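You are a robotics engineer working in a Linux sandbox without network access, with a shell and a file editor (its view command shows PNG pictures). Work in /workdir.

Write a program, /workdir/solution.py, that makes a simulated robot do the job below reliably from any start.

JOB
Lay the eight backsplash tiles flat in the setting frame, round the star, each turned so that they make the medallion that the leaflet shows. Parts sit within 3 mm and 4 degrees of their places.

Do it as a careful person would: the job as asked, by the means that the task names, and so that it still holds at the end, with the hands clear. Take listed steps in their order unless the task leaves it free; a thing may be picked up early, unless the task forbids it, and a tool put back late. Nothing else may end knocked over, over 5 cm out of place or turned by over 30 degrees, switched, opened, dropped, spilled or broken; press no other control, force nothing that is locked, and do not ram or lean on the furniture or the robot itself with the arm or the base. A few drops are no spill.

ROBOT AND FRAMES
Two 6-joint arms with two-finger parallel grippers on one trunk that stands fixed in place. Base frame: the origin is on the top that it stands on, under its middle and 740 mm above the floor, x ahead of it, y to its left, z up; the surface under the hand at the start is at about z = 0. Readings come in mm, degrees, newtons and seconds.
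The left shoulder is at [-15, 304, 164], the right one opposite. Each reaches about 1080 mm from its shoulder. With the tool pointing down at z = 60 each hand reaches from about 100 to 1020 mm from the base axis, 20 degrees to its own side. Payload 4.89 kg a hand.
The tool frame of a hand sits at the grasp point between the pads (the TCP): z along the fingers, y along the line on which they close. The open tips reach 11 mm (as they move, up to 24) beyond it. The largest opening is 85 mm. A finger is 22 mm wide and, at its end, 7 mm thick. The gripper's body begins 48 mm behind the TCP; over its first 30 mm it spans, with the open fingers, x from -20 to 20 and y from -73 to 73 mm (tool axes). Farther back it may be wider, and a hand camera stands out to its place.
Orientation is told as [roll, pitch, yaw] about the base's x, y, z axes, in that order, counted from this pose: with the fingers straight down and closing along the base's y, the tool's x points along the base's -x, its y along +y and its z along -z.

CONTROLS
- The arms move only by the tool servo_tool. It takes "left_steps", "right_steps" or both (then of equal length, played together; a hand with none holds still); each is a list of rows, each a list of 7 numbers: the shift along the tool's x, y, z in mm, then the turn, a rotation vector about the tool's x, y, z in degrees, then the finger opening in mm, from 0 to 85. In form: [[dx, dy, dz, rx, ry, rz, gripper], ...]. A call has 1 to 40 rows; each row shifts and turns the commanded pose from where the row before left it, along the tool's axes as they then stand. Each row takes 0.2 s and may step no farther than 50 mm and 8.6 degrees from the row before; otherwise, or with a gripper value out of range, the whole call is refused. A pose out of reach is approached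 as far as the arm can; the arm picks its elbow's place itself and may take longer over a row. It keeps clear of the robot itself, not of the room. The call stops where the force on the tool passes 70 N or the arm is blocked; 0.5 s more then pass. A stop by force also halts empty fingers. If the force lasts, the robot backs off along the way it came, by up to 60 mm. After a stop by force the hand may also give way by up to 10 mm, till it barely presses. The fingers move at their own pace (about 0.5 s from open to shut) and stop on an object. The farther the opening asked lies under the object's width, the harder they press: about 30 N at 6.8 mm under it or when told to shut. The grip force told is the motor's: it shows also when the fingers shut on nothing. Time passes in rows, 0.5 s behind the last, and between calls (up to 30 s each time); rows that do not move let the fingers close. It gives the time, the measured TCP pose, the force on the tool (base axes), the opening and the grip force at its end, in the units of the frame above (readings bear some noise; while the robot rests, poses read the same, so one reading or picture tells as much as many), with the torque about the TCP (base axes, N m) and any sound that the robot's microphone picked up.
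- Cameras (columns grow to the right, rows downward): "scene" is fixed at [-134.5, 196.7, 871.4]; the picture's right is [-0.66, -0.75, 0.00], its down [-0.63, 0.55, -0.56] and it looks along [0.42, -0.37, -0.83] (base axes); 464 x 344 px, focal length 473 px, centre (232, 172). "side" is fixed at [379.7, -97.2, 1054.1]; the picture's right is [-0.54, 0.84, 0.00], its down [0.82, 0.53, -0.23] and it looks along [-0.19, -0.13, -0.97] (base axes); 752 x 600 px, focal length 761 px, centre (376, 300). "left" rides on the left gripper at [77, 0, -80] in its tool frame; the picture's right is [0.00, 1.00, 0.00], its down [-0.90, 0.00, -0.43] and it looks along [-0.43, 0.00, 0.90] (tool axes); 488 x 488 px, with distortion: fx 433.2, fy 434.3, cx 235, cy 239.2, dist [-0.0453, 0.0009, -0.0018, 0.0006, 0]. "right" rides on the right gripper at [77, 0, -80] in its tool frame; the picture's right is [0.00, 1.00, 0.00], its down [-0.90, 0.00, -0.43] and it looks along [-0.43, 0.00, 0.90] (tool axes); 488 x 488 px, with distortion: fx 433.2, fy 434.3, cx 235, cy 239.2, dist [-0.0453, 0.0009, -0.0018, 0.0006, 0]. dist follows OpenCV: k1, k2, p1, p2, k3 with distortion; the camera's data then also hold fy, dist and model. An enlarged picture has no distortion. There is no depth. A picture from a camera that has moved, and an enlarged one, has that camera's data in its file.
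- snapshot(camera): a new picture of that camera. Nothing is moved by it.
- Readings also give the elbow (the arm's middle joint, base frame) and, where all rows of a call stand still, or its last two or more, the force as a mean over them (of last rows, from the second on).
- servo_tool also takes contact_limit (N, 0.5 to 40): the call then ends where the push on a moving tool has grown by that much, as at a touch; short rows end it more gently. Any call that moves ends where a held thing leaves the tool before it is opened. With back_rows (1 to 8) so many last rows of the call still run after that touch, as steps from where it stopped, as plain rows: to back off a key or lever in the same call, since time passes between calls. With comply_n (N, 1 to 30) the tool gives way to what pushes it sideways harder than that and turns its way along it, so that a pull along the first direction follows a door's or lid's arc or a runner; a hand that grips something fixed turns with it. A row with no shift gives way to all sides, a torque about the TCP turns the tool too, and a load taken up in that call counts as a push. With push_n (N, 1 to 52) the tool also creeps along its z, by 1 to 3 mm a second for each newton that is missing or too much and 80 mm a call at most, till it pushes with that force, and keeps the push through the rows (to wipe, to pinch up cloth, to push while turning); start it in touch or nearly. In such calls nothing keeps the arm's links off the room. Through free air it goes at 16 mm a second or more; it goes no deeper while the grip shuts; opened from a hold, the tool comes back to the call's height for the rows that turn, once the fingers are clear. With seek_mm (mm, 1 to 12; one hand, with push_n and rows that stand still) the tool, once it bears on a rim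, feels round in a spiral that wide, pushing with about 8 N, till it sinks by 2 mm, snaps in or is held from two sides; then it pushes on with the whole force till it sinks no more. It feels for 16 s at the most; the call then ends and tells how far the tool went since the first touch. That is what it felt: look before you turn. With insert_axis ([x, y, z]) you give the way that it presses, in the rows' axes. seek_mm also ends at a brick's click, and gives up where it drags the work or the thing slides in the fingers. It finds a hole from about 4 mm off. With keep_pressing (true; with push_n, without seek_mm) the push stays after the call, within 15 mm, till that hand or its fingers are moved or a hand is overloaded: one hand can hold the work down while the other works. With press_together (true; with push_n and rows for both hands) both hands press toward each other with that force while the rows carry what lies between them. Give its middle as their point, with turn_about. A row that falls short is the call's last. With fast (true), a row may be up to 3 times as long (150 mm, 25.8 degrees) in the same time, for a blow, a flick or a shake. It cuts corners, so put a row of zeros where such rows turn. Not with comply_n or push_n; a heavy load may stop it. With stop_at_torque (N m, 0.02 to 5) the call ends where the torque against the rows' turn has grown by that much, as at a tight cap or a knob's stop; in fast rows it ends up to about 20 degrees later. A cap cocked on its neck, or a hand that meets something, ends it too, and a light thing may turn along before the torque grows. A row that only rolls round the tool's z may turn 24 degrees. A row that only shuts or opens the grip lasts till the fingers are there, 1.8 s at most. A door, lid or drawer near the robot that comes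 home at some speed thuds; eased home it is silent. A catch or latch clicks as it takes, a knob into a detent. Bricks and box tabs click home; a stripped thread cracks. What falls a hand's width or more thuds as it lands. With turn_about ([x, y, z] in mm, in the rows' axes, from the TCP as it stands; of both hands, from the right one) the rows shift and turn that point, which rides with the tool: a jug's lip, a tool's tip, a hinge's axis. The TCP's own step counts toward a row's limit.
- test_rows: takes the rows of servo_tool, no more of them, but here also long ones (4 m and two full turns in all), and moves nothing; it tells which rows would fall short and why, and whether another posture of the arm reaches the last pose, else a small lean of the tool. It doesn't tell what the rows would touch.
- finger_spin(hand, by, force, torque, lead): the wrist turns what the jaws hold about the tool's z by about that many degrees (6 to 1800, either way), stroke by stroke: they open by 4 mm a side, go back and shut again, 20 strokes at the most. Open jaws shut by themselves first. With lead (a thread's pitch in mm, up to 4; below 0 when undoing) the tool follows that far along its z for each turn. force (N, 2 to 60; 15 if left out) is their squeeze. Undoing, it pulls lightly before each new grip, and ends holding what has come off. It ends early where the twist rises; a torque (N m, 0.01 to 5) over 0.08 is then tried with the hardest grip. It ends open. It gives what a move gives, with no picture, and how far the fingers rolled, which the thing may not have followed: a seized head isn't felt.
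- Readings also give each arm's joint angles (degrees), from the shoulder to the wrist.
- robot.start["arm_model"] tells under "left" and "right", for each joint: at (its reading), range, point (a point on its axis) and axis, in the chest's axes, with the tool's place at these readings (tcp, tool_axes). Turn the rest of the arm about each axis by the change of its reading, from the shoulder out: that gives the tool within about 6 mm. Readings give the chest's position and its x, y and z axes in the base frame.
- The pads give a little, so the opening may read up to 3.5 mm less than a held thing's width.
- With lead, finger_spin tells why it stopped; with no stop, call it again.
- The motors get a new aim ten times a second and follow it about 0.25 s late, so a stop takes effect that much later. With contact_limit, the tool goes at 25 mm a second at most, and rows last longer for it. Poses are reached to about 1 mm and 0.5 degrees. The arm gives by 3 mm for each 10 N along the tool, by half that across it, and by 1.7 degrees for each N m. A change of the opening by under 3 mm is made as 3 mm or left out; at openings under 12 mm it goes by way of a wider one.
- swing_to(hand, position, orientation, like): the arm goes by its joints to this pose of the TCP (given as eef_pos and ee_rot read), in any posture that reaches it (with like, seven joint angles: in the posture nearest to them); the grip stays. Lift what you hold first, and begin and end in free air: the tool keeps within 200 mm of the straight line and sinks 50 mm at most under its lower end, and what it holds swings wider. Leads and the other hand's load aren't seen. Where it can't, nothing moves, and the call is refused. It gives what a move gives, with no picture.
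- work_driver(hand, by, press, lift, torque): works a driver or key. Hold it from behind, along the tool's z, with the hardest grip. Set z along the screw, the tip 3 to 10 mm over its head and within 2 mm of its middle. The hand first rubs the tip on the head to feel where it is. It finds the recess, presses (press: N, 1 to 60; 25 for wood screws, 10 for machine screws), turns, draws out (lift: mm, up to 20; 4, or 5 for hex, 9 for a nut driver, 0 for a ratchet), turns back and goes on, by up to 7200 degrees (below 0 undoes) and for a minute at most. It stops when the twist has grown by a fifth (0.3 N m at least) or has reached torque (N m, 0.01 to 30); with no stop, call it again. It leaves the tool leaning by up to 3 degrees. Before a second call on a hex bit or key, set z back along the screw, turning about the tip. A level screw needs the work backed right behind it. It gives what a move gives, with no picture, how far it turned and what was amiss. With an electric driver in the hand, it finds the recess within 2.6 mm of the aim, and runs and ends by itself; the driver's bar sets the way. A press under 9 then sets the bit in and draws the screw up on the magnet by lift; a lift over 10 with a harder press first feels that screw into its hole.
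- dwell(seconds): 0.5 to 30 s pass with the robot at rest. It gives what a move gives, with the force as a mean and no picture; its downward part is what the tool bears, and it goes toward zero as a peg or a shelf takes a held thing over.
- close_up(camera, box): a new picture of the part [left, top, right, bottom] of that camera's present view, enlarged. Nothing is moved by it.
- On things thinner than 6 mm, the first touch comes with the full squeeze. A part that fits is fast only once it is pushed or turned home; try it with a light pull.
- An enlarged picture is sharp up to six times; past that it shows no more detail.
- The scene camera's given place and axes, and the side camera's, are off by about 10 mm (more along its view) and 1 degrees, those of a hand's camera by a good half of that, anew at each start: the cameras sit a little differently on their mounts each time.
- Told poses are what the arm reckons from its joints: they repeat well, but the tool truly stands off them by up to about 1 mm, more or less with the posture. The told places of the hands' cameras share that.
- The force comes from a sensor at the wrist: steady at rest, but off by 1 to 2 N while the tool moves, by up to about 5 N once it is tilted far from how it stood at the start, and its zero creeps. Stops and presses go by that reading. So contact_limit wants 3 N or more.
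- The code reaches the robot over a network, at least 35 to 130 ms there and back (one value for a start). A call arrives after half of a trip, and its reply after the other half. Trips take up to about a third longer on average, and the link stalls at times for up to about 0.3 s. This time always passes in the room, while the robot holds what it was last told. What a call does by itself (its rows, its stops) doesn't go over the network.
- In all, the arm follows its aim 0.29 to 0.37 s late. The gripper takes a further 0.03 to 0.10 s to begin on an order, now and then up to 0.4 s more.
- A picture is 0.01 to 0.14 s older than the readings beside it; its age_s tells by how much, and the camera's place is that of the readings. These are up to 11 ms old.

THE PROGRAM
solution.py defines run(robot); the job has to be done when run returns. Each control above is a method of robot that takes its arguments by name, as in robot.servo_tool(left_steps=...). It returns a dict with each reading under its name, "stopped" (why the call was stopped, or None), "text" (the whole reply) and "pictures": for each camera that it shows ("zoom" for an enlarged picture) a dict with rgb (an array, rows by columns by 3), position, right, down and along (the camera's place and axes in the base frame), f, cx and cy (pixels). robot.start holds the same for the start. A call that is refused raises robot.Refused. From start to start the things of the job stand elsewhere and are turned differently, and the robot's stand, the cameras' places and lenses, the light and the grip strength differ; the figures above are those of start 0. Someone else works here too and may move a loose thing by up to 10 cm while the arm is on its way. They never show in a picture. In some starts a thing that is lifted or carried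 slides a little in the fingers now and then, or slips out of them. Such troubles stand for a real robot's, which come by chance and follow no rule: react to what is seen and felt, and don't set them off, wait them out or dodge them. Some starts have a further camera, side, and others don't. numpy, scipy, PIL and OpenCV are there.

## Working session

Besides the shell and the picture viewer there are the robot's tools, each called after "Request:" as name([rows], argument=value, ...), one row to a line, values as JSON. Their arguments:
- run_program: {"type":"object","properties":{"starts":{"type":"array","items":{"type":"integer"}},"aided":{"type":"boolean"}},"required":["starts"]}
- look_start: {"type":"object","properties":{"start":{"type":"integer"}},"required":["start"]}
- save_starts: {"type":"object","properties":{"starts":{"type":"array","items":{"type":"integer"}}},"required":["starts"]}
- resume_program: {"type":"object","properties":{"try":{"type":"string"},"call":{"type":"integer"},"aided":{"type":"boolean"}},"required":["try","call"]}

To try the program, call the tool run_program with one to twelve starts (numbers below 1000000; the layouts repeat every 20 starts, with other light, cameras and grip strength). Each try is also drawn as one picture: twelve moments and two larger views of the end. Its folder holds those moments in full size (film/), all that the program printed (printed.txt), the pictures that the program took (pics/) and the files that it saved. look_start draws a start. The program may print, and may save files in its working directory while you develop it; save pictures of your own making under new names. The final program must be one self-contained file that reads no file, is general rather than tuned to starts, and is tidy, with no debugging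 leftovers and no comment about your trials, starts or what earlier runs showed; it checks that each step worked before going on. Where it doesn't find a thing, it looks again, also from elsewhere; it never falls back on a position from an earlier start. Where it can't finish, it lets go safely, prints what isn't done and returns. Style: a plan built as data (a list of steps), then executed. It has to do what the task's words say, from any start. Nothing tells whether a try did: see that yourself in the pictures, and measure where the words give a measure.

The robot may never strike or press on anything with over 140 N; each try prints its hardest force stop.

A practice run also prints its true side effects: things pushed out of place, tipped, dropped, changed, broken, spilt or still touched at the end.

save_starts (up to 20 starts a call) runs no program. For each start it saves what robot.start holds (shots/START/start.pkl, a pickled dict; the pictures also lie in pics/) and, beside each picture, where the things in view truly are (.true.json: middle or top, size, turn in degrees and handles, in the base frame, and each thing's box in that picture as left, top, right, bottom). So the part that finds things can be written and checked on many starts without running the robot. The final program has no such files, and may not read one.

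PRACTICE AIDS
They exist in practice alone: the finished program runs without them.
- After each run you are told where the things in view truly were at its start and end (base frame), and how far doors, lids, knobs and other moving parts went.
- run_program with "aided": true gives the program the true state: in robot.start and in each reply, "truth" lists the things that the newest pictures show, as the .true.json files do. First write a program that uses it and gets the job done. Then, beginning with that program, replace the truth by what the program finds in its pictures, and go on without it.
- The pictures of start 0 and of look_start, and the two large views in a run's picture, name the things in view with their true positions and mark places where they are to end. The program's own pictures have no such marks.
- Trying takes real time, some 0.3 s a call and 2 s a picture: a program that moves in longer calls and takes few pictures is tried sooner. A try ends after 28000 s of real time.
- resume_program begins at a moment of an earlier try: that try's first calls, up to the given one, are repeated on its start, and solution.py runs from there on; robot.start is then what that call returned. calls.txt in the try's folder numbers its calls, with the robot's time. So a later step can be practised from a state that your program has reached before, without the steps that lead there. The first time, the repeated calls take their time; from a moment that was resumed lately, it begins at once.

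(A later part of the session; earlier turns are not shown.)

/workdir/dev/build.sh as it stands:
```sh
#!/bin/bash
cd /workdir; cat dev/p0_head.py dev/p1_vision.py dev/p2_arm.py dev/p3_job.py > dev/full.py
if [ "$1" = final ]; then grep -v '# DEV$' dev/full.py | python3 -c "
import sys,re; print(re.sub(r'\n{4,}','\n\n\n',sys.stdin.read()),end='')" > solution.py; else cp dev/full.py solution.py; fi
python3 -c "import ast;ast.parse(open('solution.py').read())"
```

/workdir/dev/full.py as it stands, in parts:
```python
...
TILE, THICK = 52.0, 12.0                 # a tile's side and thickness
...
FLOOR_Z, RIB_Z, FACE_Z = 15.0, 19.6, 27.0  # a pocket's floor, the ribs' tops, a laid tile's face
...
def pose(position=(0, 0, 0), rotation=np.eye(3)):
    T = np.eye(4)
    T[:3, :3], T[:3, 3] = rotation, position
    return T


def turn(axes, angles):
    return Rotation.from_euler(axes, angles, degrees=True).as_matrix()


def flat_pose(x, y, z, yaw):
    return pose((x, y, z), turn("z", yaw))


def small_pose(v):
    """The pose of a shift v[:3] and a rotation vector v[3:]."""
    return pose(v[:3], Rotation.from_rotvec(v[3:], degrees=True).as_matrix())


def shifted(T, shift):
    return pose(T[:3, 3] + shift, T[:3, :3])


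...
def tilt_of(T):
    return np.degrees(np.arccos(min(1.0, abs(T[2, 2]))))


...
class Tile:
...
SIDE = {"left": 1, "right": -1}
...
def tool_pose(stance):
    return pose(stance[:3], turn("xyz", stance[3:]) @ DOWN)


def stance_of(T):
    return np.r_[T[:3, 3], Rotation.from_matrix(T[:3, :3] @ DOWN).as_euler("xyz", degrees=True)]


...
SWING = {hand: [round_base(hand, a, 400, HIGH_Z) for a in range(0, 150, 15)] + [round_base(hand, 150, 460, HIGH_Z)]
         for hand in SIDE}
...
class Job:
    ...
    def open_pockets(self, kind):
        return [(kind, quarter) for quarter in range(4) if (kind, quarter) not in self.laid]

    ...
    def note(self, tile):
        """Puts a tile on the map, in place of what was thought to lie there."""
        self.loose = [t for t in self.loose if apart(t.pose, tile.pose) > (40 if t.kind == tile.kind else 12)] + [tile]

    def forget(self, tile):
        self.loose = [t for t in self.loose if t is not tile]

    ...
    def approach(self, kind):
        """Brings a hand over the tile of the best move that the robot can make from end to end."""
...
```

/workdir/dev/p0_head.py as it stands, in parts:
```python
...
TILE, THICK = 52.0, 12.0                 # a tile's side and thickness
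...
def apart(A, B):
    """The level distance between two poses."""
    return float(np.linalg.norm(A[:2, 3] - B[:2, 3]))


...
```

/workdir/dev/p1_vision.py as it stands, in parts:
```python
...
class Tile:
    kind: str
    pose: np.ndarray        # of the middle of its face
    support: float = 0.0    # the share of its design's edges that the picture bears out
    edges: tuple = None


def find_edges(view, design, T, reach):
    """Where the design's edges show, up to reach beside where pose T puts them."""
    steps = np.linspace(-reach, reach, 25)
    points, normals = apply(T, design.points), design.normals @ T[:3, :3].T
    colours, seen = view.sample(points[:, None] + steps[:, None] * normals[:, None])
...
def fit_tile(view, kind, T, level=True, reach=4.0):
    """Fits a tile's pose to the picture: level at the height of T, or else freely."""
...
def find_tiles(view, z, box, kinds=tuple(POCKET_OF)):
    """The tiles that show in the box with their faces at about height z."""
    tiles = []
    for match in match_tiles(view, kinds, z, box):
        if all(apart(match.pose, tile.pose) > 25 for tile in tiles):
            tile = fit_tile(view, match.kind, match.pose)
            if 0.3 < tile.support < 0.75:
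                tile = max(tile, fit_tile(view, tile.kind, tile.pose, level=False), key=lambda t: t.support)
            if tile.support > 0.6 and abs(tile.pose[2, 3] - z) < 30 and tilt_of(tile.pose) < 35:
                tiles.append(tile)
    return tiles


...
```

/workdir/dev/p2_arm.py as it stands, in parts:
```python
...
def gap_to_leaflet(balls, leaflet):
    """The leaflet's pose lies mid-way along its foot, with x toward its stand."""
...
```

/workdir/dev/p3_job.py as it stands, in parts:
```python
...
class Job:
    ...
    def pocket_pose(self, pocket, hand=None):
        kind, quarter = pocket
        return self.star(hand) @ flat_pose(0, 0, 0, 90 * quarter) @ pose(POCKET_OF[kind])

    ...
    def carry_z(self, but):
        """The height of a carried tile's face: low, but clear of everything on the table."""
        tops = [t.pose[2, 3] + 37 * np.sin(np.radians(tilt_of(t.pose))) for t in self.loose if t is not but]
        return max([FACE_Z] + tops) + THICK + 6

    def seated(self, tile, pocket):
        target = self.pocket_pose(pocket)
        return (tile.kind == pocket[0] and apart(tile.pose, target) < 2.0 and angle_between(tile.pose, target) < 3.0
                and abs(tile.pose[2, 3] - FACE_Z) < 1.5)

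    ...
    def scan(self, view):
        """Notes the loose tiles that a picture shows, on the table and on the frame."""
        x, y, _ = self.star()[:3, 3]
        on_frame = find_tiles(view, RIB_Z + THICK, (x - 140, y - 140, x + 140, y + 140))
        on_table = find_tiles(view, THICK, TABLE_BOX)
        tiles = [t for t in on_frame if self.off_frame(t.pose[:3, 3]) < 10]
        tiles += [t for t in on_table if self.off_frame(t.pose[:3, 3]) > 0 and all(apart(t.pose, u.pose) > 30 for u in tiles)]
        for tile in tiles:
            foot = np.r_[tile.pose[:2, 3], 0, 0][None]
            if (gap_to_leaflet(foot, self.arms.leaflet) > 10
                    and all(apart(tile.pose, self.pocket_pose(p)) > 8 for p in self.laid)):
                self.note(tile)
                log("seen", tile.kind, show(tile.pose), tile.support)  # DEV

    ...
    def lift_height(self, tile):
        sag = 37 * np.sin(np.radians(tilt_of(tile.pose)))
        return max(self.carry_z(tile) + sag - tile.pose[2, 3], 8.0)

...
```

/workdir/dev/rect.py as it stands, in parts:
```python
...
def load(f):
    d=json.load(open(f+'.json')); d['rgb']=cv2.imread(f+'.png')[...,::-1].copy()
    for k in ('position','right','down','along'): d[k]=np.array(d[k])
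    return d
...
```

Request:
run_program(starts=[0])

```text
start 0: the program ran to its end; ended at 242 s after 170 calls; force stops 0; side effects: none; picture: runs/007_start0/film.png
truly, at the start (base frame, mm): petal tile middle [135.0, -69.0, 6.0], turned -65.0 degrees; petal tile middle [395.0, -490.0, 6.0], turned 42.0 degrees; petal tile middle [330.0, 73.0, 6.0], turned -34.0 degrees; petal tile middle [368.0, -308.0, 6.0], turned -76.0 degrees; corner tile middle [177.0, -280.0, 6.0], turned -143.0 degrees; corner tile middle [413.0, -17.0, 6.0], turned 180.0 degrees; corner tile middle [152.0, -183.0, 6.0], turned -60.0 degrees; corner tile middle [269.0, -354.0, 6.0], turned -73.0 degrees; leaflet middle [574.0, -126.0, 133.0], turned -89.0 degrees
truly, at the end (base frame, mm): petal tile middle [239.0, -150.0, 21.0], turned 90.0 degrees; petal tile middle [294.0, -206.0, 21.0], turned 179.0 degrees; petal tile middle [295.0, -94.0, 21.0], turned 0.0 degrees; petal tile middle [351.0, -150.0, 21.0], turned -90.0 degrees; corner tile middle [352.0, -206.0, 21.0], turned -179.0 degrees; corner tile middle [413.0, -17.0, 6.0], turned 180.0 degrees; corner tile middle [238.0, -93.0, 21.0], turned 0.0 degrees; corner tile middle [238.0, -207.0, 21.0], turned 90.0 degrees; leaflet middle [574.0, -126.0, 133.0], turned -89.0 degrees
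31.82 t 140.2
   measure corner (152.0 -184.4 11.1 yaw -60.6 tilt 0.4) 0.99
   seen corner (151.7 -183.9 12.0 yaw -60.5 tilt 0.0) 1.0
   seen corner (176.8 -280.0 12.0 yaw -143.3 tilt 0.0) 0.99
   measure corner (151.8 -184.8 43.9 yaw -60.6 tilt 0.4) 0.99
   held change (1.3 -0.3 -1.0 yaw -0.3 tilt 0.0) 52.0
   measure corner (238.2 -94.8 44.7 yaw -0.3 tilt 0.6) 0.99
   held change (-0.4 -0.0 -0.1 yaw 0.1 tilt 0.0) 52.0
   measure corner (238.3 -94.1 30.4 yaw 0.3 tilt 0.6) 1.0
   held change (-0.6 0.1 0.1 yaw 0.1 tilt 0.0) 52.0
   down (0.0 0.1 3.4 yaw 0.4 tilt 0.2) True
   measure corner (238.8 -94.2 25.8 yaw -0.0 tilt 0.5) 0.99
   CHECK ('corner', 0) True (0.5 -0.0 -1.2 yaw 0.1 tilt 0.5)
   calibrated left 6 [ 1.17 -0.08  6.11] [-0.37 -0.61  0.11] (294.8 -151.4 27.0 yaw -0.0 tilt 0.0) 0.33
   MOVE left corner (176.8 -280.0 12.0 yaw -143.3 tilt 0.0) tool [ 176.8  -280.02   28.5     0.      0.   -143.29] 64.0 to ('corner', 2) (351.4 -208.0 27.0 yaw 180.0 tilt 0.0) 61.34 t 197.5
   measure corner (176.4 -281.0 10.9 yaw -143.5 tilt 1.3) 0.99
   seen corner (176.9 -280.6 12.0 yaw -143.2 tilt 0.0) 0.99
   measure corner (177.4 -281.2 45.3 yaw -143.3 tilt 0.3) 0.98
   held change (0.4 0.7 0.5 yaw -0.0 tilt 0.0) 52.0
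   measure corner (351.6 -208.4 43.8 yaw -179.9 tilt 0.8) 0.97
   held change (-0.7 -0.1 0.1 yaw -0.1 tilt 0.0) 52.0
   measure corner (351.6 -207.5 31.8 yaw 179.6 tilt 0.8) 0.97
   held change (0.1 0.1 -0.0 yaw -0.0 tilt 0.0) 52.0
   down (-0.2 -0.6 4.8 yaw -0.4 tilt 0.1) True
   measure corner (351.6 -207.6 25.9 yaw -179.6 tilt 1.0) 0.99
   CHECK ('corner', 2) True (-0.1 -0.4 -1.1 yaw 0.4 tilt 1.0)
   MOVE left corner (268.4 -355.2 12.0 yaw -73.6 tilt 0.0) tool [ 268.4  -355.24   28.5     0.      0.   -163.63] 64.0 to ('corner', 1) (238.2 -208.0 27.0 yaw 90.0 tilt 0.0) 25.94 t 219.1
   measure corner (268.7 -355.7 11.2 yaw -73.2 tilt 1.2) 0.97
   seen corner (269.1 -355.6 12.0 yaw -73.5 tilt 0.0) 0.94
   measure corner (269.0 -356.2 44.3 yaw -73.5 tilt 0.5) 1.0
   held change (0.9 -0.8 -1.0 yaw 0.3 tilt 0.0) 52.0
   measure corner (237.6 -210.0 43.5 yaw 89.9 tilt 0.6) 0.99
   held change (-1.9 0.3 -0.2 yaw -0.1 tilt 0.0) 52.0
   measure corner (238.6 -208.2 29.7 yaw 90.1 tilt 0.4) 0.99
   held change (0.2 -0.2 -0.1 yaw 0.1 tilt 0.0) 52.0
   down (-0.3 -0.3 2.7 yaw 0.1 tilt 0.1) True
   measure corner (238.2 -208.1 26.3 yaw 89.8 tilt 0.6) 0.99
   CHECK ('corner', 1) True (-0.1 0.1 -0.7 yaw -0.2 tilt 0.6)
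Not finished: no way to take a corner tile.
```

```bash
cd /workdir; cat runs/007_start0/printed.txt | grep -v "seen" | head -120
```

```text
   leaflet 0.9 (477.0 -132.0 0.0 yaw 1.0 tilt 0.0)
   calibrated right 6 [-0.7   4.72  7.34] [-0.09  0.31 -0.21] (294.7 -150.9 27.0 yaw -0.1 tilt 0.0) 0.38
   leaflet 0.9 (480.0 -129.0 0.0 yaw 1.0 tilt 0.0)
   MOVE right petal (367.2 -309.0 12.0 yaw -76.3 tilt 0.0) tool [ 367.24 -308.96   27.      0.      0.     13.74] 64.0 to ('petal', 3) (351.3 -151.0 27.0 yaw -90.1 tilt 0.0) 16.8 t 44.5
   measure petal (368.6 -308.7 10.7 yaw -76.5 tilt 0.3) 1.0
   measure petal (368.8 -308.9 43.8 yaw -76.5 tilt 0.1) 1.0
   held change (0.3 1.0 -1.0 yaw -0.1 tilt 0.0) 52.0
   measure petal (350.7 -151.0 43.9 yaw -89.8 tilt 0.9) 1.0
   held change (-0.1 -0.2 -0.2 yaw -0.1 tilt 0.0) 52.0
   measure petal (351.4 -150.8 29.8 yaw -90.2 tilt 0.3) 1.0
   held change (-0.0 -0.1 0.3 yaw 0.1 tilt 0.0) 52.0
   down (-0.2 0.1 2.8 yaw -0.1 tilt 0.2) True
   measure petal (351.8 -150.9 25.5 yaw -90.1 tilt 0.6) 1.0
   CHECK ('petal', 3) True (-0.2 0.4 -1.5 yaw 0.0 tilt 0.6)
   MOVE right petal (330.0 71.7 12.0 yaw -34.0 tilt 0.0) tool [330.02  71.67  27.     0.     0.    56.02] 64.0 to ('petal', 0) (294.8 -94.3 27.0 yaw -0.1 tilt 0.0) 19.22 t 69.3
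   measure petal (331.2 72.4 10.7 yaw -34.2 tilt 0.2) 1.0
   measure petal (330.6 72.2 44.4 yaw -34.4 tilt 0.3) 1.0
   held change (0.2 0.7 -0.5 yaw -0.0 tilt 0.0) 52.0
   measure petal (294.5 -94.1 44.1 yaw -0.3 tilt 0.7) 1.0
   held change (-0.3 -0.3 0.0 yaw -0.1 tilt 0.0) 52.0
   measure petal (295.0 -93.8 26.6 yaw -0.2 tilt 0.8) 1.0
   held change (0.1 0.3 -0.1 yaw 0.1 tilt 0.0) 52.0
   down (0.1 0.5 -0.4 yaw -0.1 tilt 0.5) True
   measure petal (294.8 -93.7 26.0 yaw -0.4 tilt 0.1) 1.0
   CHECK ('petal', 0) True (-0.0 0.6 -1.0 yaw -0.3 tilt 0.1)
   MOVE right petal (134.2 -69.9 12.0 yaw -65.4 tilt 0.0) tool [134.24 -69.86  27.     0.     0.    24.61] 64.0 to ('petal', 1) (238.1 -150.8 27.0 yaw 89.9 tilt 0.0) 23.52 t 87.9
   measure petal (135.5 -69.4 10.9 yaw -65.3 tilt 0.1) 1.0
   measure petal (135.8 -69.7 43.1 yaw -65.2 tilt 0.2) 1.0
   held change (0.2 0.8 -1.2 yaw -0.1 tilt 0.0) 52.0
   measure petal (237.5 -150.6 45.5 yaw 89.7 tilt 0.4) 1.0
   held change (-0.4 0.3 0.6 yaw -0.1 tilt 0.0) 52.0
   measure petal (238.1 -150.3 26.4 yaw 90.2 tilt 0.2) 1.0
   held change (0.2 -0.0 -0.1 yaw -0.0 tilt 0.0) 52.0
   down (0.5 0.0 -0.6 yaw 0.3 tilt 0.3) True
   measure petal (238.1 -150.2 26.1 yaw 90.1 tilt 0.2) 1.0
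   CHECK ('petal', 1) True (0.5 0.1 -0.9 yaw 0.2 tilt 0.2)
   MOVE right petal (393.3 -490.6 12.0 yaw 41.4 tilt 0.0) tool [ 393.33 -490.59   27.      0.      0.    -48.57] 64.0 to ('petal', 2) (294.6 -207.5 27.0 yaw 179.9 tilt 0.0) 39.21 t 110.4
   measure petal (394.4 -490.7 11.1 yaw 41.7 tilt 0.1) 1.0
   measure petal (394.1 -491.1 43.4 yaw 42.0 tilt 0.1) 1.0
   held change (-0.2 -0.1 -1.1 yaw 0.1 tilt 0.0) 52.0
   measure petal (294.3 -207.7 45.5 yaw -179.9 tilt 0.5) 1.0
   held change (-0.4 0.3 0.1 yaw 0.1 tilt 0.0) 52.0
   measure petal (294.0 -206.6 26.1 yaw 179.6 tilt 0.1) 1.0
   held change (0.8 -0.1 -0.1 yaw -0.1 tilt 0.0) 52.0
   down (0.6 -0.9 -0.9 yaw -0.3 tilt 0.2) True
   measure petal (293.9 -206.6 26.0 yaw 179.5 tilt 0.3) 1.0
   CHECK ('petal', 2) True (0.7 -0.9 -1.0 yaw -0.4 tilt 0.3)
   MOVE right corner (151.1 -184.2 12.0 yaw -60.3 tilt 0.0) tool [ 151.05 -184.18   28.5     0.      0.    -60.29] 58.0 to ('corner', 0) (238.2 -94.2 27.0 yaw -0.1 tilt 0.0) 38.11 t 135.2
   measure corner (152.0 -184.5 11.0 yaw -60.4 tilt 0.1) 1.0
   MOVE right corner (151.7 -184.0 12.0 yaw -60.4 tilt 0.0) tool [ 147.72 -177.01   28.5     0.      0.    -60.39] 64.0 to ('corner', 0) (238.2 -94.2 27.0 yaw -0.1 tilt 0.0) 31.82 t 140.2
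   measure corner (152.0 -184.4 11.1 yaw -60.6 tilt 0.4) 0.99
   measure corner (151.8 -184.8 43.9 yaw -60.6 tilt 0.4) 0.99
   held change (1.3 -0.3 -1.0 yaw -0.3 tilt 0.0) 52.0
   measure corner (238.2 -94.8 44.7 yaw -0.3 tilt 0.6) 0.99
   held change (-0.4 -0.0 -0.1 yaw 0.1 tilt 0.0) 52.0
   measure corner (238.3 -94.1 30.4 yaw 0.3 tilt 0.6) 1.0
   held change (-0.6 0.1 0.1 yaw 0.1 tilt 0.0) 52.0
   down (0.0 0.1 3.4 yaw 0.4 tilt 0.2) True
   measure corner (238.8 -94.2 25.8 yaw -0.0 tilt 0.5) 0.99
   CHECK ('corner', 0) True (0.5 -0.0 -1.2 yaw 0.1 tilt 0.5)
   calibrated left 6 [ 1.17 -0.08  6.11] [-0.37 -0.61  0.11] (294.8 -151.4 27.0 yaw -0.0 tilt 0.0) 0.33
   MOVE left corner (176.8 -280.0 12.0 yaw -143.3 tilt 0.0) tool [ 176.8  -280.02   28.5     0.      0.   -143.29] 64.0 to ('corner', 2) (351.4 -208.0 27.0 yaw 180.0 tilt 0.0) 61.34 t 197.5
   measure corner (176.4 -281.0 10.9 yaw -143.5 tilt 1.3) 0.99
   measure corner (177.4 -281.2 45.3 yaw -143.3 tilt 0.3) 0.98
   held change (0.4 0.7 0.5 yaw -0.0 tilt 0.0) 52.0
   measure corner (351.6 -208.4 43.8 yaw -179.9 tilt 0.8) 0.97
   held change (-0.7 -0.1 0.1 yaw -0.1 tilt 0.0) 52.0
   measure corner (351.6 -207.5 31.8 yaw 179.6 tilt 0.8) 0.97
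   held change (0.1 0.1 -0.0 yaw -0.0 tilt 0.0) 52.0
   down (-0.2 -0.6 4.8 yaw -0.4 tilt 0.1) True
   measure corner (351.6 -207.6 25.9 yaw -179.6 tilt 1.0) 0.99
   CHECK ('corner', 2) True (-0.1 -0.4 -1.1 yaw 0.4 tilt 1.0)
   MOVE left corner (268.4 -355.2 12.0 yaw -73.6 tilt 0.0) tool [ 268.4  -355.24   28.5     0.      0.   -163.63] 64.0 to ('corner', 1) (238.2 -208.0 27.0 yaw 90.0 tilt 0.0) 25.94 t 219.1
   measure corner (268.7 -355.7 11.2 yaw -73.2 tilt 1.2) 0.97
   measure corner (269.0 -356.2 44.3 yaw -73.5 tilt 0.5) 1.0
   held change (0.9 -0.8 -1.0 yaw 0.3 tilt 0.0) 52.0
   measure corner (237.6 -210.0 43.5 yaw 89.9 tilt 0.6) 0.99
   held change (-1.9 0.3 -0.2 yaw -0.1 tilt 0.0) 52.0
   measure corner (238.6 -208.2 29.7 yaw 90.1 tilt 0.4) 0.99
   held change (0.2 -0.2 -0.1 yaw 0.1 tilt 0.0) 52.0
   down (-0.3 -0.3 2.7 yaw 0.1 tilt 0.1) True
   measure corner (238.2 -208.1 26.3 yaw 89.8 tilt 0.6) 0.99
   CHECK ('corner', 1) True (-0.1 0.1 -0.7 yaw -0.2 tilt 0.6)
Not finished: no way to take a corner tile.
```

View /workdir/runs/007_start0/film.png

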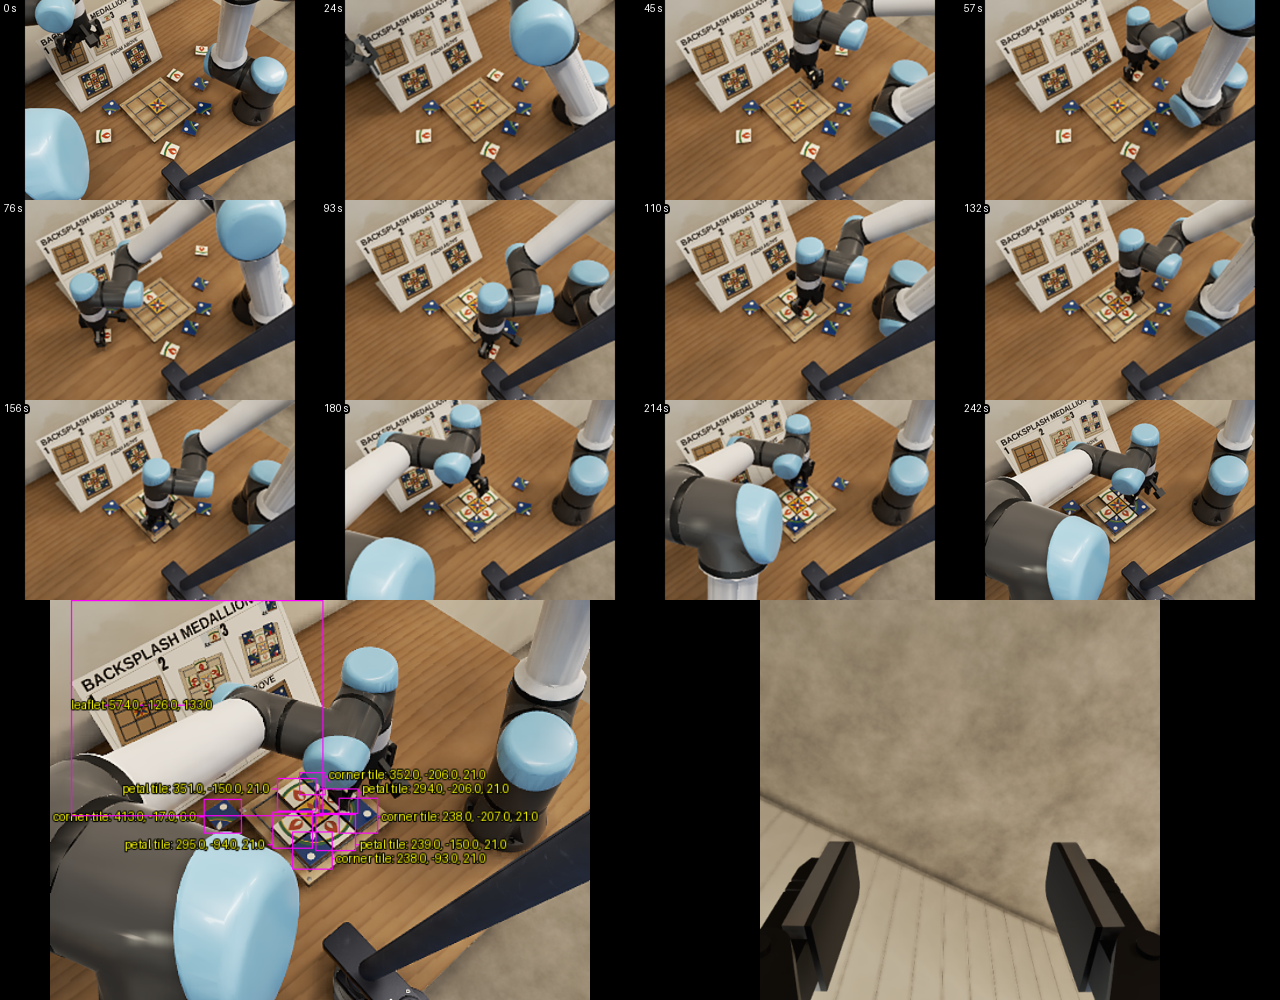

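```bash
cd /workdir; grep seen runs/007_start0/printed.txt | head -60; cat dev/frames.json | head -c 600; echo; python3 - <<'E'
import json,glob
t=json.load(open('shots/0/pics/'+sorted([f.split('/')[-1] for f in glob.glob('shots/0/pics/*.true.json')])[0]))
print(str(t)[:1500])
E
nproc
```

```text
   seen petal (393.3 -490.6 12.0 yaw 41.4 tilt 0.0) 0.87
   seen petal (367.0 -309.0 12.0 yaw -76.6 tilt 0.0) 0.84
   seen corner (150.9 -184.0 12.0 yaw -60.6 tilt 0.0) 0.95
   seen corner (268.1 -355.1 12.0 yaw -73.6 tilt 0.0) 0.99
   seen corner (176.0 -280.3 12.0 yaw -143.5 tilt 0.0) 0.98
   seen corner (412.4 -18.2 12.0 yaw 179.6 tilt 0.0) 0.99
   seen petal (367.2 -309.0 12.0 yaw -76.3 tilt 0.0) 0.86
   seen petal (329.9 71.8 12.0 yaw -34.2 tilt 0.0) 0.85
   seen petal (134.1 -69.9 12.0 yaw -65.4 tilt 0.0) 0.9
   seen corner (176.3 -280.1 12.0 yaw -143.2 tilt 0.0) 0.99
   seen corner (151.1 -184.2 12.0 yaw -60.3 tilt 0.0) 0.99
   seen corner (268.4 -355.2 12.0 yaw -73.6 tilt 0.0) 0.97
   seen petal (330.0 71.7 12.0 yaw -34.0 tilt 0.0) 0.84
   seen petal (134.2 -69.9 12.0 yaw -65.4 tilt 0.0) 0.85
   seen corner (415.4 -22.2 1.2 yaw -178.4 tilt 6.6) 0.68
   seen petal (367.8 -308.9 12.0 yaw -76.3 tilt 0.0) 0.97
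   seen petal (330.8 71.7 12.0 yaw -34.3 tilt 0.0) 0.97
   seen petal (134.9 -69.7 12.0 yaw -65.3 tilt 0.0) 0.94
   seen petal (394.1 -490.4 12.0 yaw 41.7 tilt 0.0) 1.0
   seen corner (151.7 -184.0 12.0 yaw -60.4 tilt 0.0) 0.99
   seen corner (176.8 -279.9 12.0 yaw -143.3 tilt 0.0) 0.97
   seen corner (151.7 -183.9 12.0 yaw -60.5 tilt 0.0) 1.0
   seen corner (176.8 -280.0 12.0 yaw -143.3 tilt 0.0) 0.99
   seen corner (176.9 -280.6 12.0 yaw -143.2 tilt 0.0) 0.99
   seen corner (269.1 -355.6 12.0 yaw -73.5 tilt 0.0) 0.94
{"0": [295.0, -151.0, 0], "1": [295.0, -149.0, 0], "2": [295.0, -50.0, 0], "3": [296.0, -151.0, 0], "4": [294.0, -150.0, 1], "5": [295.0, -51.0, 0], "6": [295.0, -50.0, 0], "7": [245.0, -100.0, 0], "8": [295.0, -51.0, 0], "9": [294.0, -150.0, 0], "10": [297.0, -151.0, -1], "11": [297.0, -150.0, 0], "12": [294.0, -49.0, 1], "13": [297.0, -51.0, 0], "14": [295.0, -150.0, 0], "15": [296.0, -151.0, 0], "16": [295.0, -50.0, 1], "17": [296.0, -150.0, 0], "18": [294.0, -150.0, 0], "19": [295.0, -100.0, 0]}
{'time_s': 0.0, 'things': [{'name': 'petal tile', 'centre': [135.0, -69.0, 6.0], 'size': [52.0, 52.0, 12.0], 'yaw': -65.0, 'tilt': 0, 'foot_top_z': [0.0, 12.0]}, {'name': 'petal tile', 'centre': [395.0, -490.0, 6.0], 'size': [52.0, 52.0, 12.0], 'yaw': 42.0, 'tilt': 0, 'foot_top_z': [0.0, 12.0]}, {'name': 'petal tile', 'centre': [330.0, 73.0, 6.0], 'size': [52.0, 52.0, 12.0], 'yaw': -34.0, 'tilt': 0, 'foot_top_z': [0.0, 12.0]}, {'name': 'petal tile', 'centre': [368.0, -308.0, 6.0], 'size': [52.0, 52.0, 12.0], 'yaw': -76.0, 'tilt': 0, 'foot_top_z': [0.0, 12.0]}, {'name': 'corner tile', 'centre': [177.0, -280.0, 6.0], 'size': [52.0, 52.0, 12.0], 'yaw': -143.0, 'tilt': 0, 'foot_top_z': [0.0, 12.0]}, {'name': 'corner tile', 'centre': [413.0, -17.0, 6.0], 'size': [52.0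, 52.0, 12.0], 'yaw': 180.0, 'tilt': 0, 'foot_top_z': [0.0, 12.0], 'box': [189, 10, 264, 89]}, {'name': 'corner tile', 'centre': [152.0, -183.0, 6.0], 'size': [52.0, 52.0, 12.0], 'yaw': -60.0, 'tilt': 0, 'foot_top_z': [0.0, 12.0]}, {'name': 'corner tile', 'centre': [269.0, -354.0, 6.0], 'size': [52.0, 52.0, 12.0], 'yaw': -73.0, 'tilt': 0, 'foot_top_z': [0.0, 12.0]}, {'name': 'leaflet', 'centre': [574.0, -126.0, 133.0], 'size': [420.0, 193.0, 265.0], 'yaw': -89.0, 'tilt': 0, 'foot_top_z': [0.0, 265.0], 'box': [-24, 134, 441, 496]}]}
2
```

```bash
cd /workdir; cat > dev/plantest.py <<'E'
import sys,json,time,glob,pickle
sys.path.insert(0,'/workdir/dev')
import numpy as np
import full as S
from full import *
TR=json.load(open('/workdir/dev/truth.json')); FR=json.load(open('/workdir/dev/frames.json'))
def leaflet_of(n):
    for f in sorted(glob.glob(f'/workdir/shots/{n}/pics/*.true.json')):
        for t in json.load(open(f))['things']:
            if t['name']=='leaflet':
                yaw=t['yaw']+90; c=np.array(t['centre']); d=turn('z',yaw)@[96.5,0,0]
                return flat_pose(c[0]-d[0],c[1]-d[1],0,yaw)
class Fake:
    def __init__(s):
        s.start={}; s.t=0
        for h in SIDE: s.set(h,SWING[h][-1] if h=='left' else SWING[h][0]); s.start[h+'_gripper_width']=85
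        s.start['time_s']=0; s.start['stopped']=None
    def set(s,h,st): s.start[h+'_eef_pos']=list(st[:3]); s.start[h+'_ee_rot']=list(st[3:])
    def servo_tool(s,**k):
        for h in SIDE:
            if h+'_steps' in k:
                T=tool_pose(np.r_[s.start[h+'_eef_pos'],s.start[h+'_ee_rot']])
                for r in k[h+'_steps']: T=T@small_pose(np.array(r[:6]))
                s.set(h,stance_of(T))
        return s.start
    def test_rows(s,**k): return {'text':'every row is in reach'}
def make(n):
    r=Fake(); j=Job(r); x,y,yaw=FR[str(n)]
    for h in SIDE: j.stars[h]=flat_pose(x,y,FACE_Z,yaw); j.mounts[h]=np.eye(4)
    j.arms.leaflet=leaflet_of(n)
    j.loose=[Tile({'p':'petal','c':'corner'}[k],flat_pose(x,y,THICK,yaw),1.0) for k,x,y,yaw in TR[str(n)] if k!='l']
    return r,j
if __name__=='__main__':
  S.log=lambda *a:None
  for n in map(int,sys.argv[1:]):
    r,j=make(n); out=[]; t0=time.time()
    try:
      for kind in('petal','corner'):
        for _ in range(12):
            if not j.open_pockets(kind): break
            t1=time.time(); m=j.approach(kind); j.forget(m.tile)
            g=stance_of(m.tile.pose@m.grip)
            lean=tilt_of(m.grip)
            out.append(f"{m.hand[0].upper()}{kind[0]}({m.tile.pose[0,3]:.0f},{m.tile.pose[1,3]:.0f})"+(f"lean{lean:.0f}" if lean>1 else "")+(f">{m.pocket[1]}" if m.pocket else f">T({m.goal[0,3]:.0f},{m.goal[1,3]:.0f})")+f"c{m.cost:.0f}"+(f"[{time.time()-t1:.0f}s]" if time.time()-t1>3 else ""))
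            r.set(m.hand,stance_of(shifted(m.goal@m.grip,(0,0,40))))
            if m.pocket: j.laid.add(m.pocket)
            else: j.note(Tile(kind,m.goal,1.0))
    except Trouble as e: out.append('FAIL '+str(e)+str([(t.kind,t.pose[:2,3].round()) for t in j.loose if t.kind==kind]))
    print(n,f"{time.time()-t0:.0f}s",' '.join(out),flush=True)
E
(timeout 560 python3 dev/plantest.py 0 1 2 3 4 5 6 7 8 9 > /tmp/a.txt 2>&1 &  timeout 560 python3 dev/plantest.py 10 11 12 13 14 15 16 17 18 19 > /tmp/b.txt 2>&1; wait); cat /tmp/a.txt /tmp/b.txt
```

```text
0 1s Rp(368,-308)>3c17 Rp(330,73)>0c19 Rp(135,-69)>1c24 Rp(395,-490)>2c39 Rc(413,-17)>3c16 Rc(152,-183)>0c31 Lc(177,-280)>2c61 Lc(269,-354)>1c26
1 1s Rp(125,-112)>1c14 Rp(378,-341)>2c17 Rp(147,4)>3c27 Lp(101,-256)>0c72 Lc(227,96)>0c21 Lc(357,-421)>1c26 Lc(324,68)>3c27 Lc(267,-519)lean25>T(325,-520)c25 Rc(325,-520)>2c77
2 1s Rp(385,-242)>2c20 Rp(163,-177)>1c23 Rp(402,217)>0c32 Rp(202,-424)lean35>T(225,-395)c41 Lp(225,-395)>3c87 Lc(165,104)>0c15 Lc(257,-307)>1c27 Lc(368,-415)>2c31 Lc(374,325)>3c32
3 1s Rp(114,-84)>1c15 Rp(277,56)>0c18 Rp(378,-294)>3c19 Lp(109,-236)>2c69 Lc(243,-311)>1c15 Lc(132,32)>0c18 Lc(394,-401)>2c30 Lc(332,223)>3c36
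4 1s Rp(282,92)>0c24 Rp(518,-385)>2c29 Rp(259,190)>1c39 Lp(267,-455)>3c84 Lc(320,13)>3c11 Lc(308,-341)>2c16 Lc(136,-238)>1c21 Lc(143,-4)>0c22
5 1s Rp(240,107)>1c19 Rp(373,196)>3c31 Lp(185,-303)>2c65 Lp(305,-391)>0c44 Lc(142,-145)>1c11 Lc(425,108)>3c13 Lc(331,-244)>2c21 Rc(132,193)>0c65
6 1s Rp(416,132)>0c19 Rp(157,-168)>2c20 Rp(140,-78)>1c22 Rp(167,65)>3c54 Rc(405,-184)>2c17 Rc(304,142)>0c20 Rc(248,232)>3c28 Lc(244,-298)>1c71
7 1s Rp(244,147)>0c29 Rp(359,220)>3c35 Lp(27,-255)>2c65 Lp(273,-396)>1c37 Lc(328,-275)>2c13 Lc(176,-301)>1c24 Lc(65,87)>0c35 Rc(103,233)>3c83
8 1s Rp(341,114)>0c17 Rp(376,-266)>2c23 Rp(349,214)>1c31 Rp(256,-251)>3c37 Rc(73,-139)>0c26 Rc(111,12)>3c26 Rc(237,350)>1c46 Lc(201,-351)>2c74
9 1s Rp(154,107)>0c25 Rp(336,194)>3c35 Lp(262,-334)>1c64 Lp(230,-442)>2c53 Lc(412,-327)>2c14 Lc(123,-185)>0c21 Lc(111,-63)>1c22 Lc(360,83)>3c24
10 1s Rp(323,128)>0c24 Rp(311,-471)>2c44 Rp(386,261)>3c45 Rp(209,-433)lean25>T(250,-420)c37 Lp(250,-420)>1c74 Lc(300,-297)>2c16 Lc(94,-279)>1c21 Lc(358,37)>3c23 Lc(214,162)>0c26
11 1s Rp(116,-93)>1c22 Rp(287,84)>0c29 Rp(107,34)>3c46 Rp(261,-515)lean15>T(300,-520)c15 Rp(300,-520)>2c45 Rc(250,8)>3c15 Rc(377,-336)>2c19 Rc(381,157)>0c34 Lc(263,-333)>1c64
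12 1s Rp(400,154)>0c22 Rp(61,134)>1c32 Rp(104,-21)>3c64 Lp(293,-347)>2c73 Lc(303,158)>0c21 Lc(245,-265)>1c22 Lc(380,-273)>2c28 Lc(205,207)>3c33
13 1s Rp(385,100)>3c16 Rp(258,231)>0c24 Rp(360,-427)>2c34 Lp(213,-400)>1c76 Lc(322,-186)>1c11 Lc(227,139)>0c17 Lc(382,-319)>2c23 Lc(128,102)>3c34
14 1s Rp(354,-309)>2c13 Rp(317,43)>0c19 Rp(154,46)>1c22 Rp(393,-411)>3c30 Rc(237,18)>0c17 Rc(307,-511)>1c36 Rc(289,259)>3c40 Lc(175,-342)>2c63
15 2s Rp(403,-348)>3c26 Rp(309,182)>0c30 Rp(105,179)>1c42 Rp(188,-470)lean35>T(250,-445)c47 Lp(250,-445)>2c81 Lc(265,-349)>2c19 Lc(248,1)>3c20 Lc(91,-263)>1c24 Lc(362,50)>0c31
16 1s Rp(408,99)>0c15 Rp(427,-129)>2c19 Rp(300,-312)>3c33 Lp(78,71)>1c99 Lc(118,-78)>1c17 Lc(411,-250)>2c21 Lc(81,-206)>0c29 Rc(265,341)>3c81
17 1s Rp(253,25)>1c18 Rp(375,134)>0c33 Lp(237,-344)>2c66 Rp(267,-547)lean15>T(325,-520)c55 Rp(325,-520)>3c47 Rc(134,-154)>0c14 Rc(400,-329)>2c19 Rc(121,80)>3c33 Rc(244,212)>1c46
18 1s Rp(118,-121)>1c14 Rp(350,250)>3c41 Rp(89,-25)lean15>T(150,130)c15 Rp(150,130)>0c33 Lp(92,-306)lean45>T(150,-320)c97 Lp(150,-320)>2c54 Lc(276,-302)>1c16 Lc(193,44)>0c25 Lc(410,61)>3c27 Rc(298,-526)>2c81
19 1s Rp(277,42)>1c40 Rp(270,300)>0c40 Lp(245,-374)>2c62 Lp(58,-186)>3c37 Lc(211,-243)>1c12 Lc(424,-281)>2c15 Lc(403,119)>3c24 Lc(135,92)>0c28
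```

```bash
cd /workdir; python3 - <<'E'
import re
p='dev/p1_vision.py'; s=open(p).read()
s=s.replace('''    support: float = 0.0    # the share of its design's edges that the picture bears out
    edges: tuple = None
''','''    support: float = 0.0    # the share of its design's edges that the picture bears out
    edges: tuple = None

    @property
    def sag(self):
        """By how much its lowest corner lies under its middle."""
        return TILE / 2 * np.abs(self.pose[2, :2]).sum()
''')
s=s.replace('''            if 0.3 < tile.support < 0.75:
                tile = max(tile, fit_tile(view, tile.kind, tile.pose, level=False), key=lambda t: t.support)
''','''            if 0.3 < tile.support < 0.75:
                askew = fit_tile(view, tile.kind, tile.pose, level=False)
                if askew.support > tile.support + 0.15 and askew.pose[2, 3] - askew.sag > THICK - 4:
                    tile = askew
''')
open(p,'w').write(s)
p='dev/p3_job.py'; s=open(p).read()
s=s.replace('''            if (gap_to_leaflet(foot, self.arms.leaflet) > 10
                    and all(apart(tile.pose, self.pocket_pose(p)) > 8 for p in self.laid)):
''','''            known = any(t.kind == tile.kind and apart(t.pose, tile.pose) < 8 and t.support > tile.support + 0.1
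                        for t in self.loose)
            if (not known and gap_to_leaflet(foot, self.arms.leaflet) > 10
                    and all(apart(tile.pose, self.pocket_pose(p)) > 8 for p in self.laid)):
''')
s=s.replace("[t.pose[2, 3] + 37 * np.sin(np.radians(tilt_of(t.pose))) for t in self.loose if t is not but]","[t.pose[2, 3] + t.sag for t in self.loose if t is not but]")
s=s.replace('''        sag = 37 * np.sin(np.radians(tilt_of(tile.pose)))
        return max(self.carry_z(tile) + sag - tile.pose[2, 3], 8.0)''','''        return max(self.carry_z(tile) + tile.sag - tile.pose[2, 3], 8.0)''')
s=s.replace("abs(tile.pose[2, 3] - FACE_Z) < 1.5)","-4 < tile.pose[2, 3] - FACE_Z < 1.5)")
open(p,'w').write(s)
E
dev/build.sh
cat > dev/score.py <<'E'
import sys,re,json,glob,os
import numpy as np
FR=json.load(open('/workdir/dev/frames.json'))
print(os.listdir(sorted(glob.glob('/workdir/runs/*'))[-1]))
E
python3 dev/score.py
```

```text
['film', 'calls.txt', 'solution.py', 'printed.txt', 'pics', 'film.png']
```

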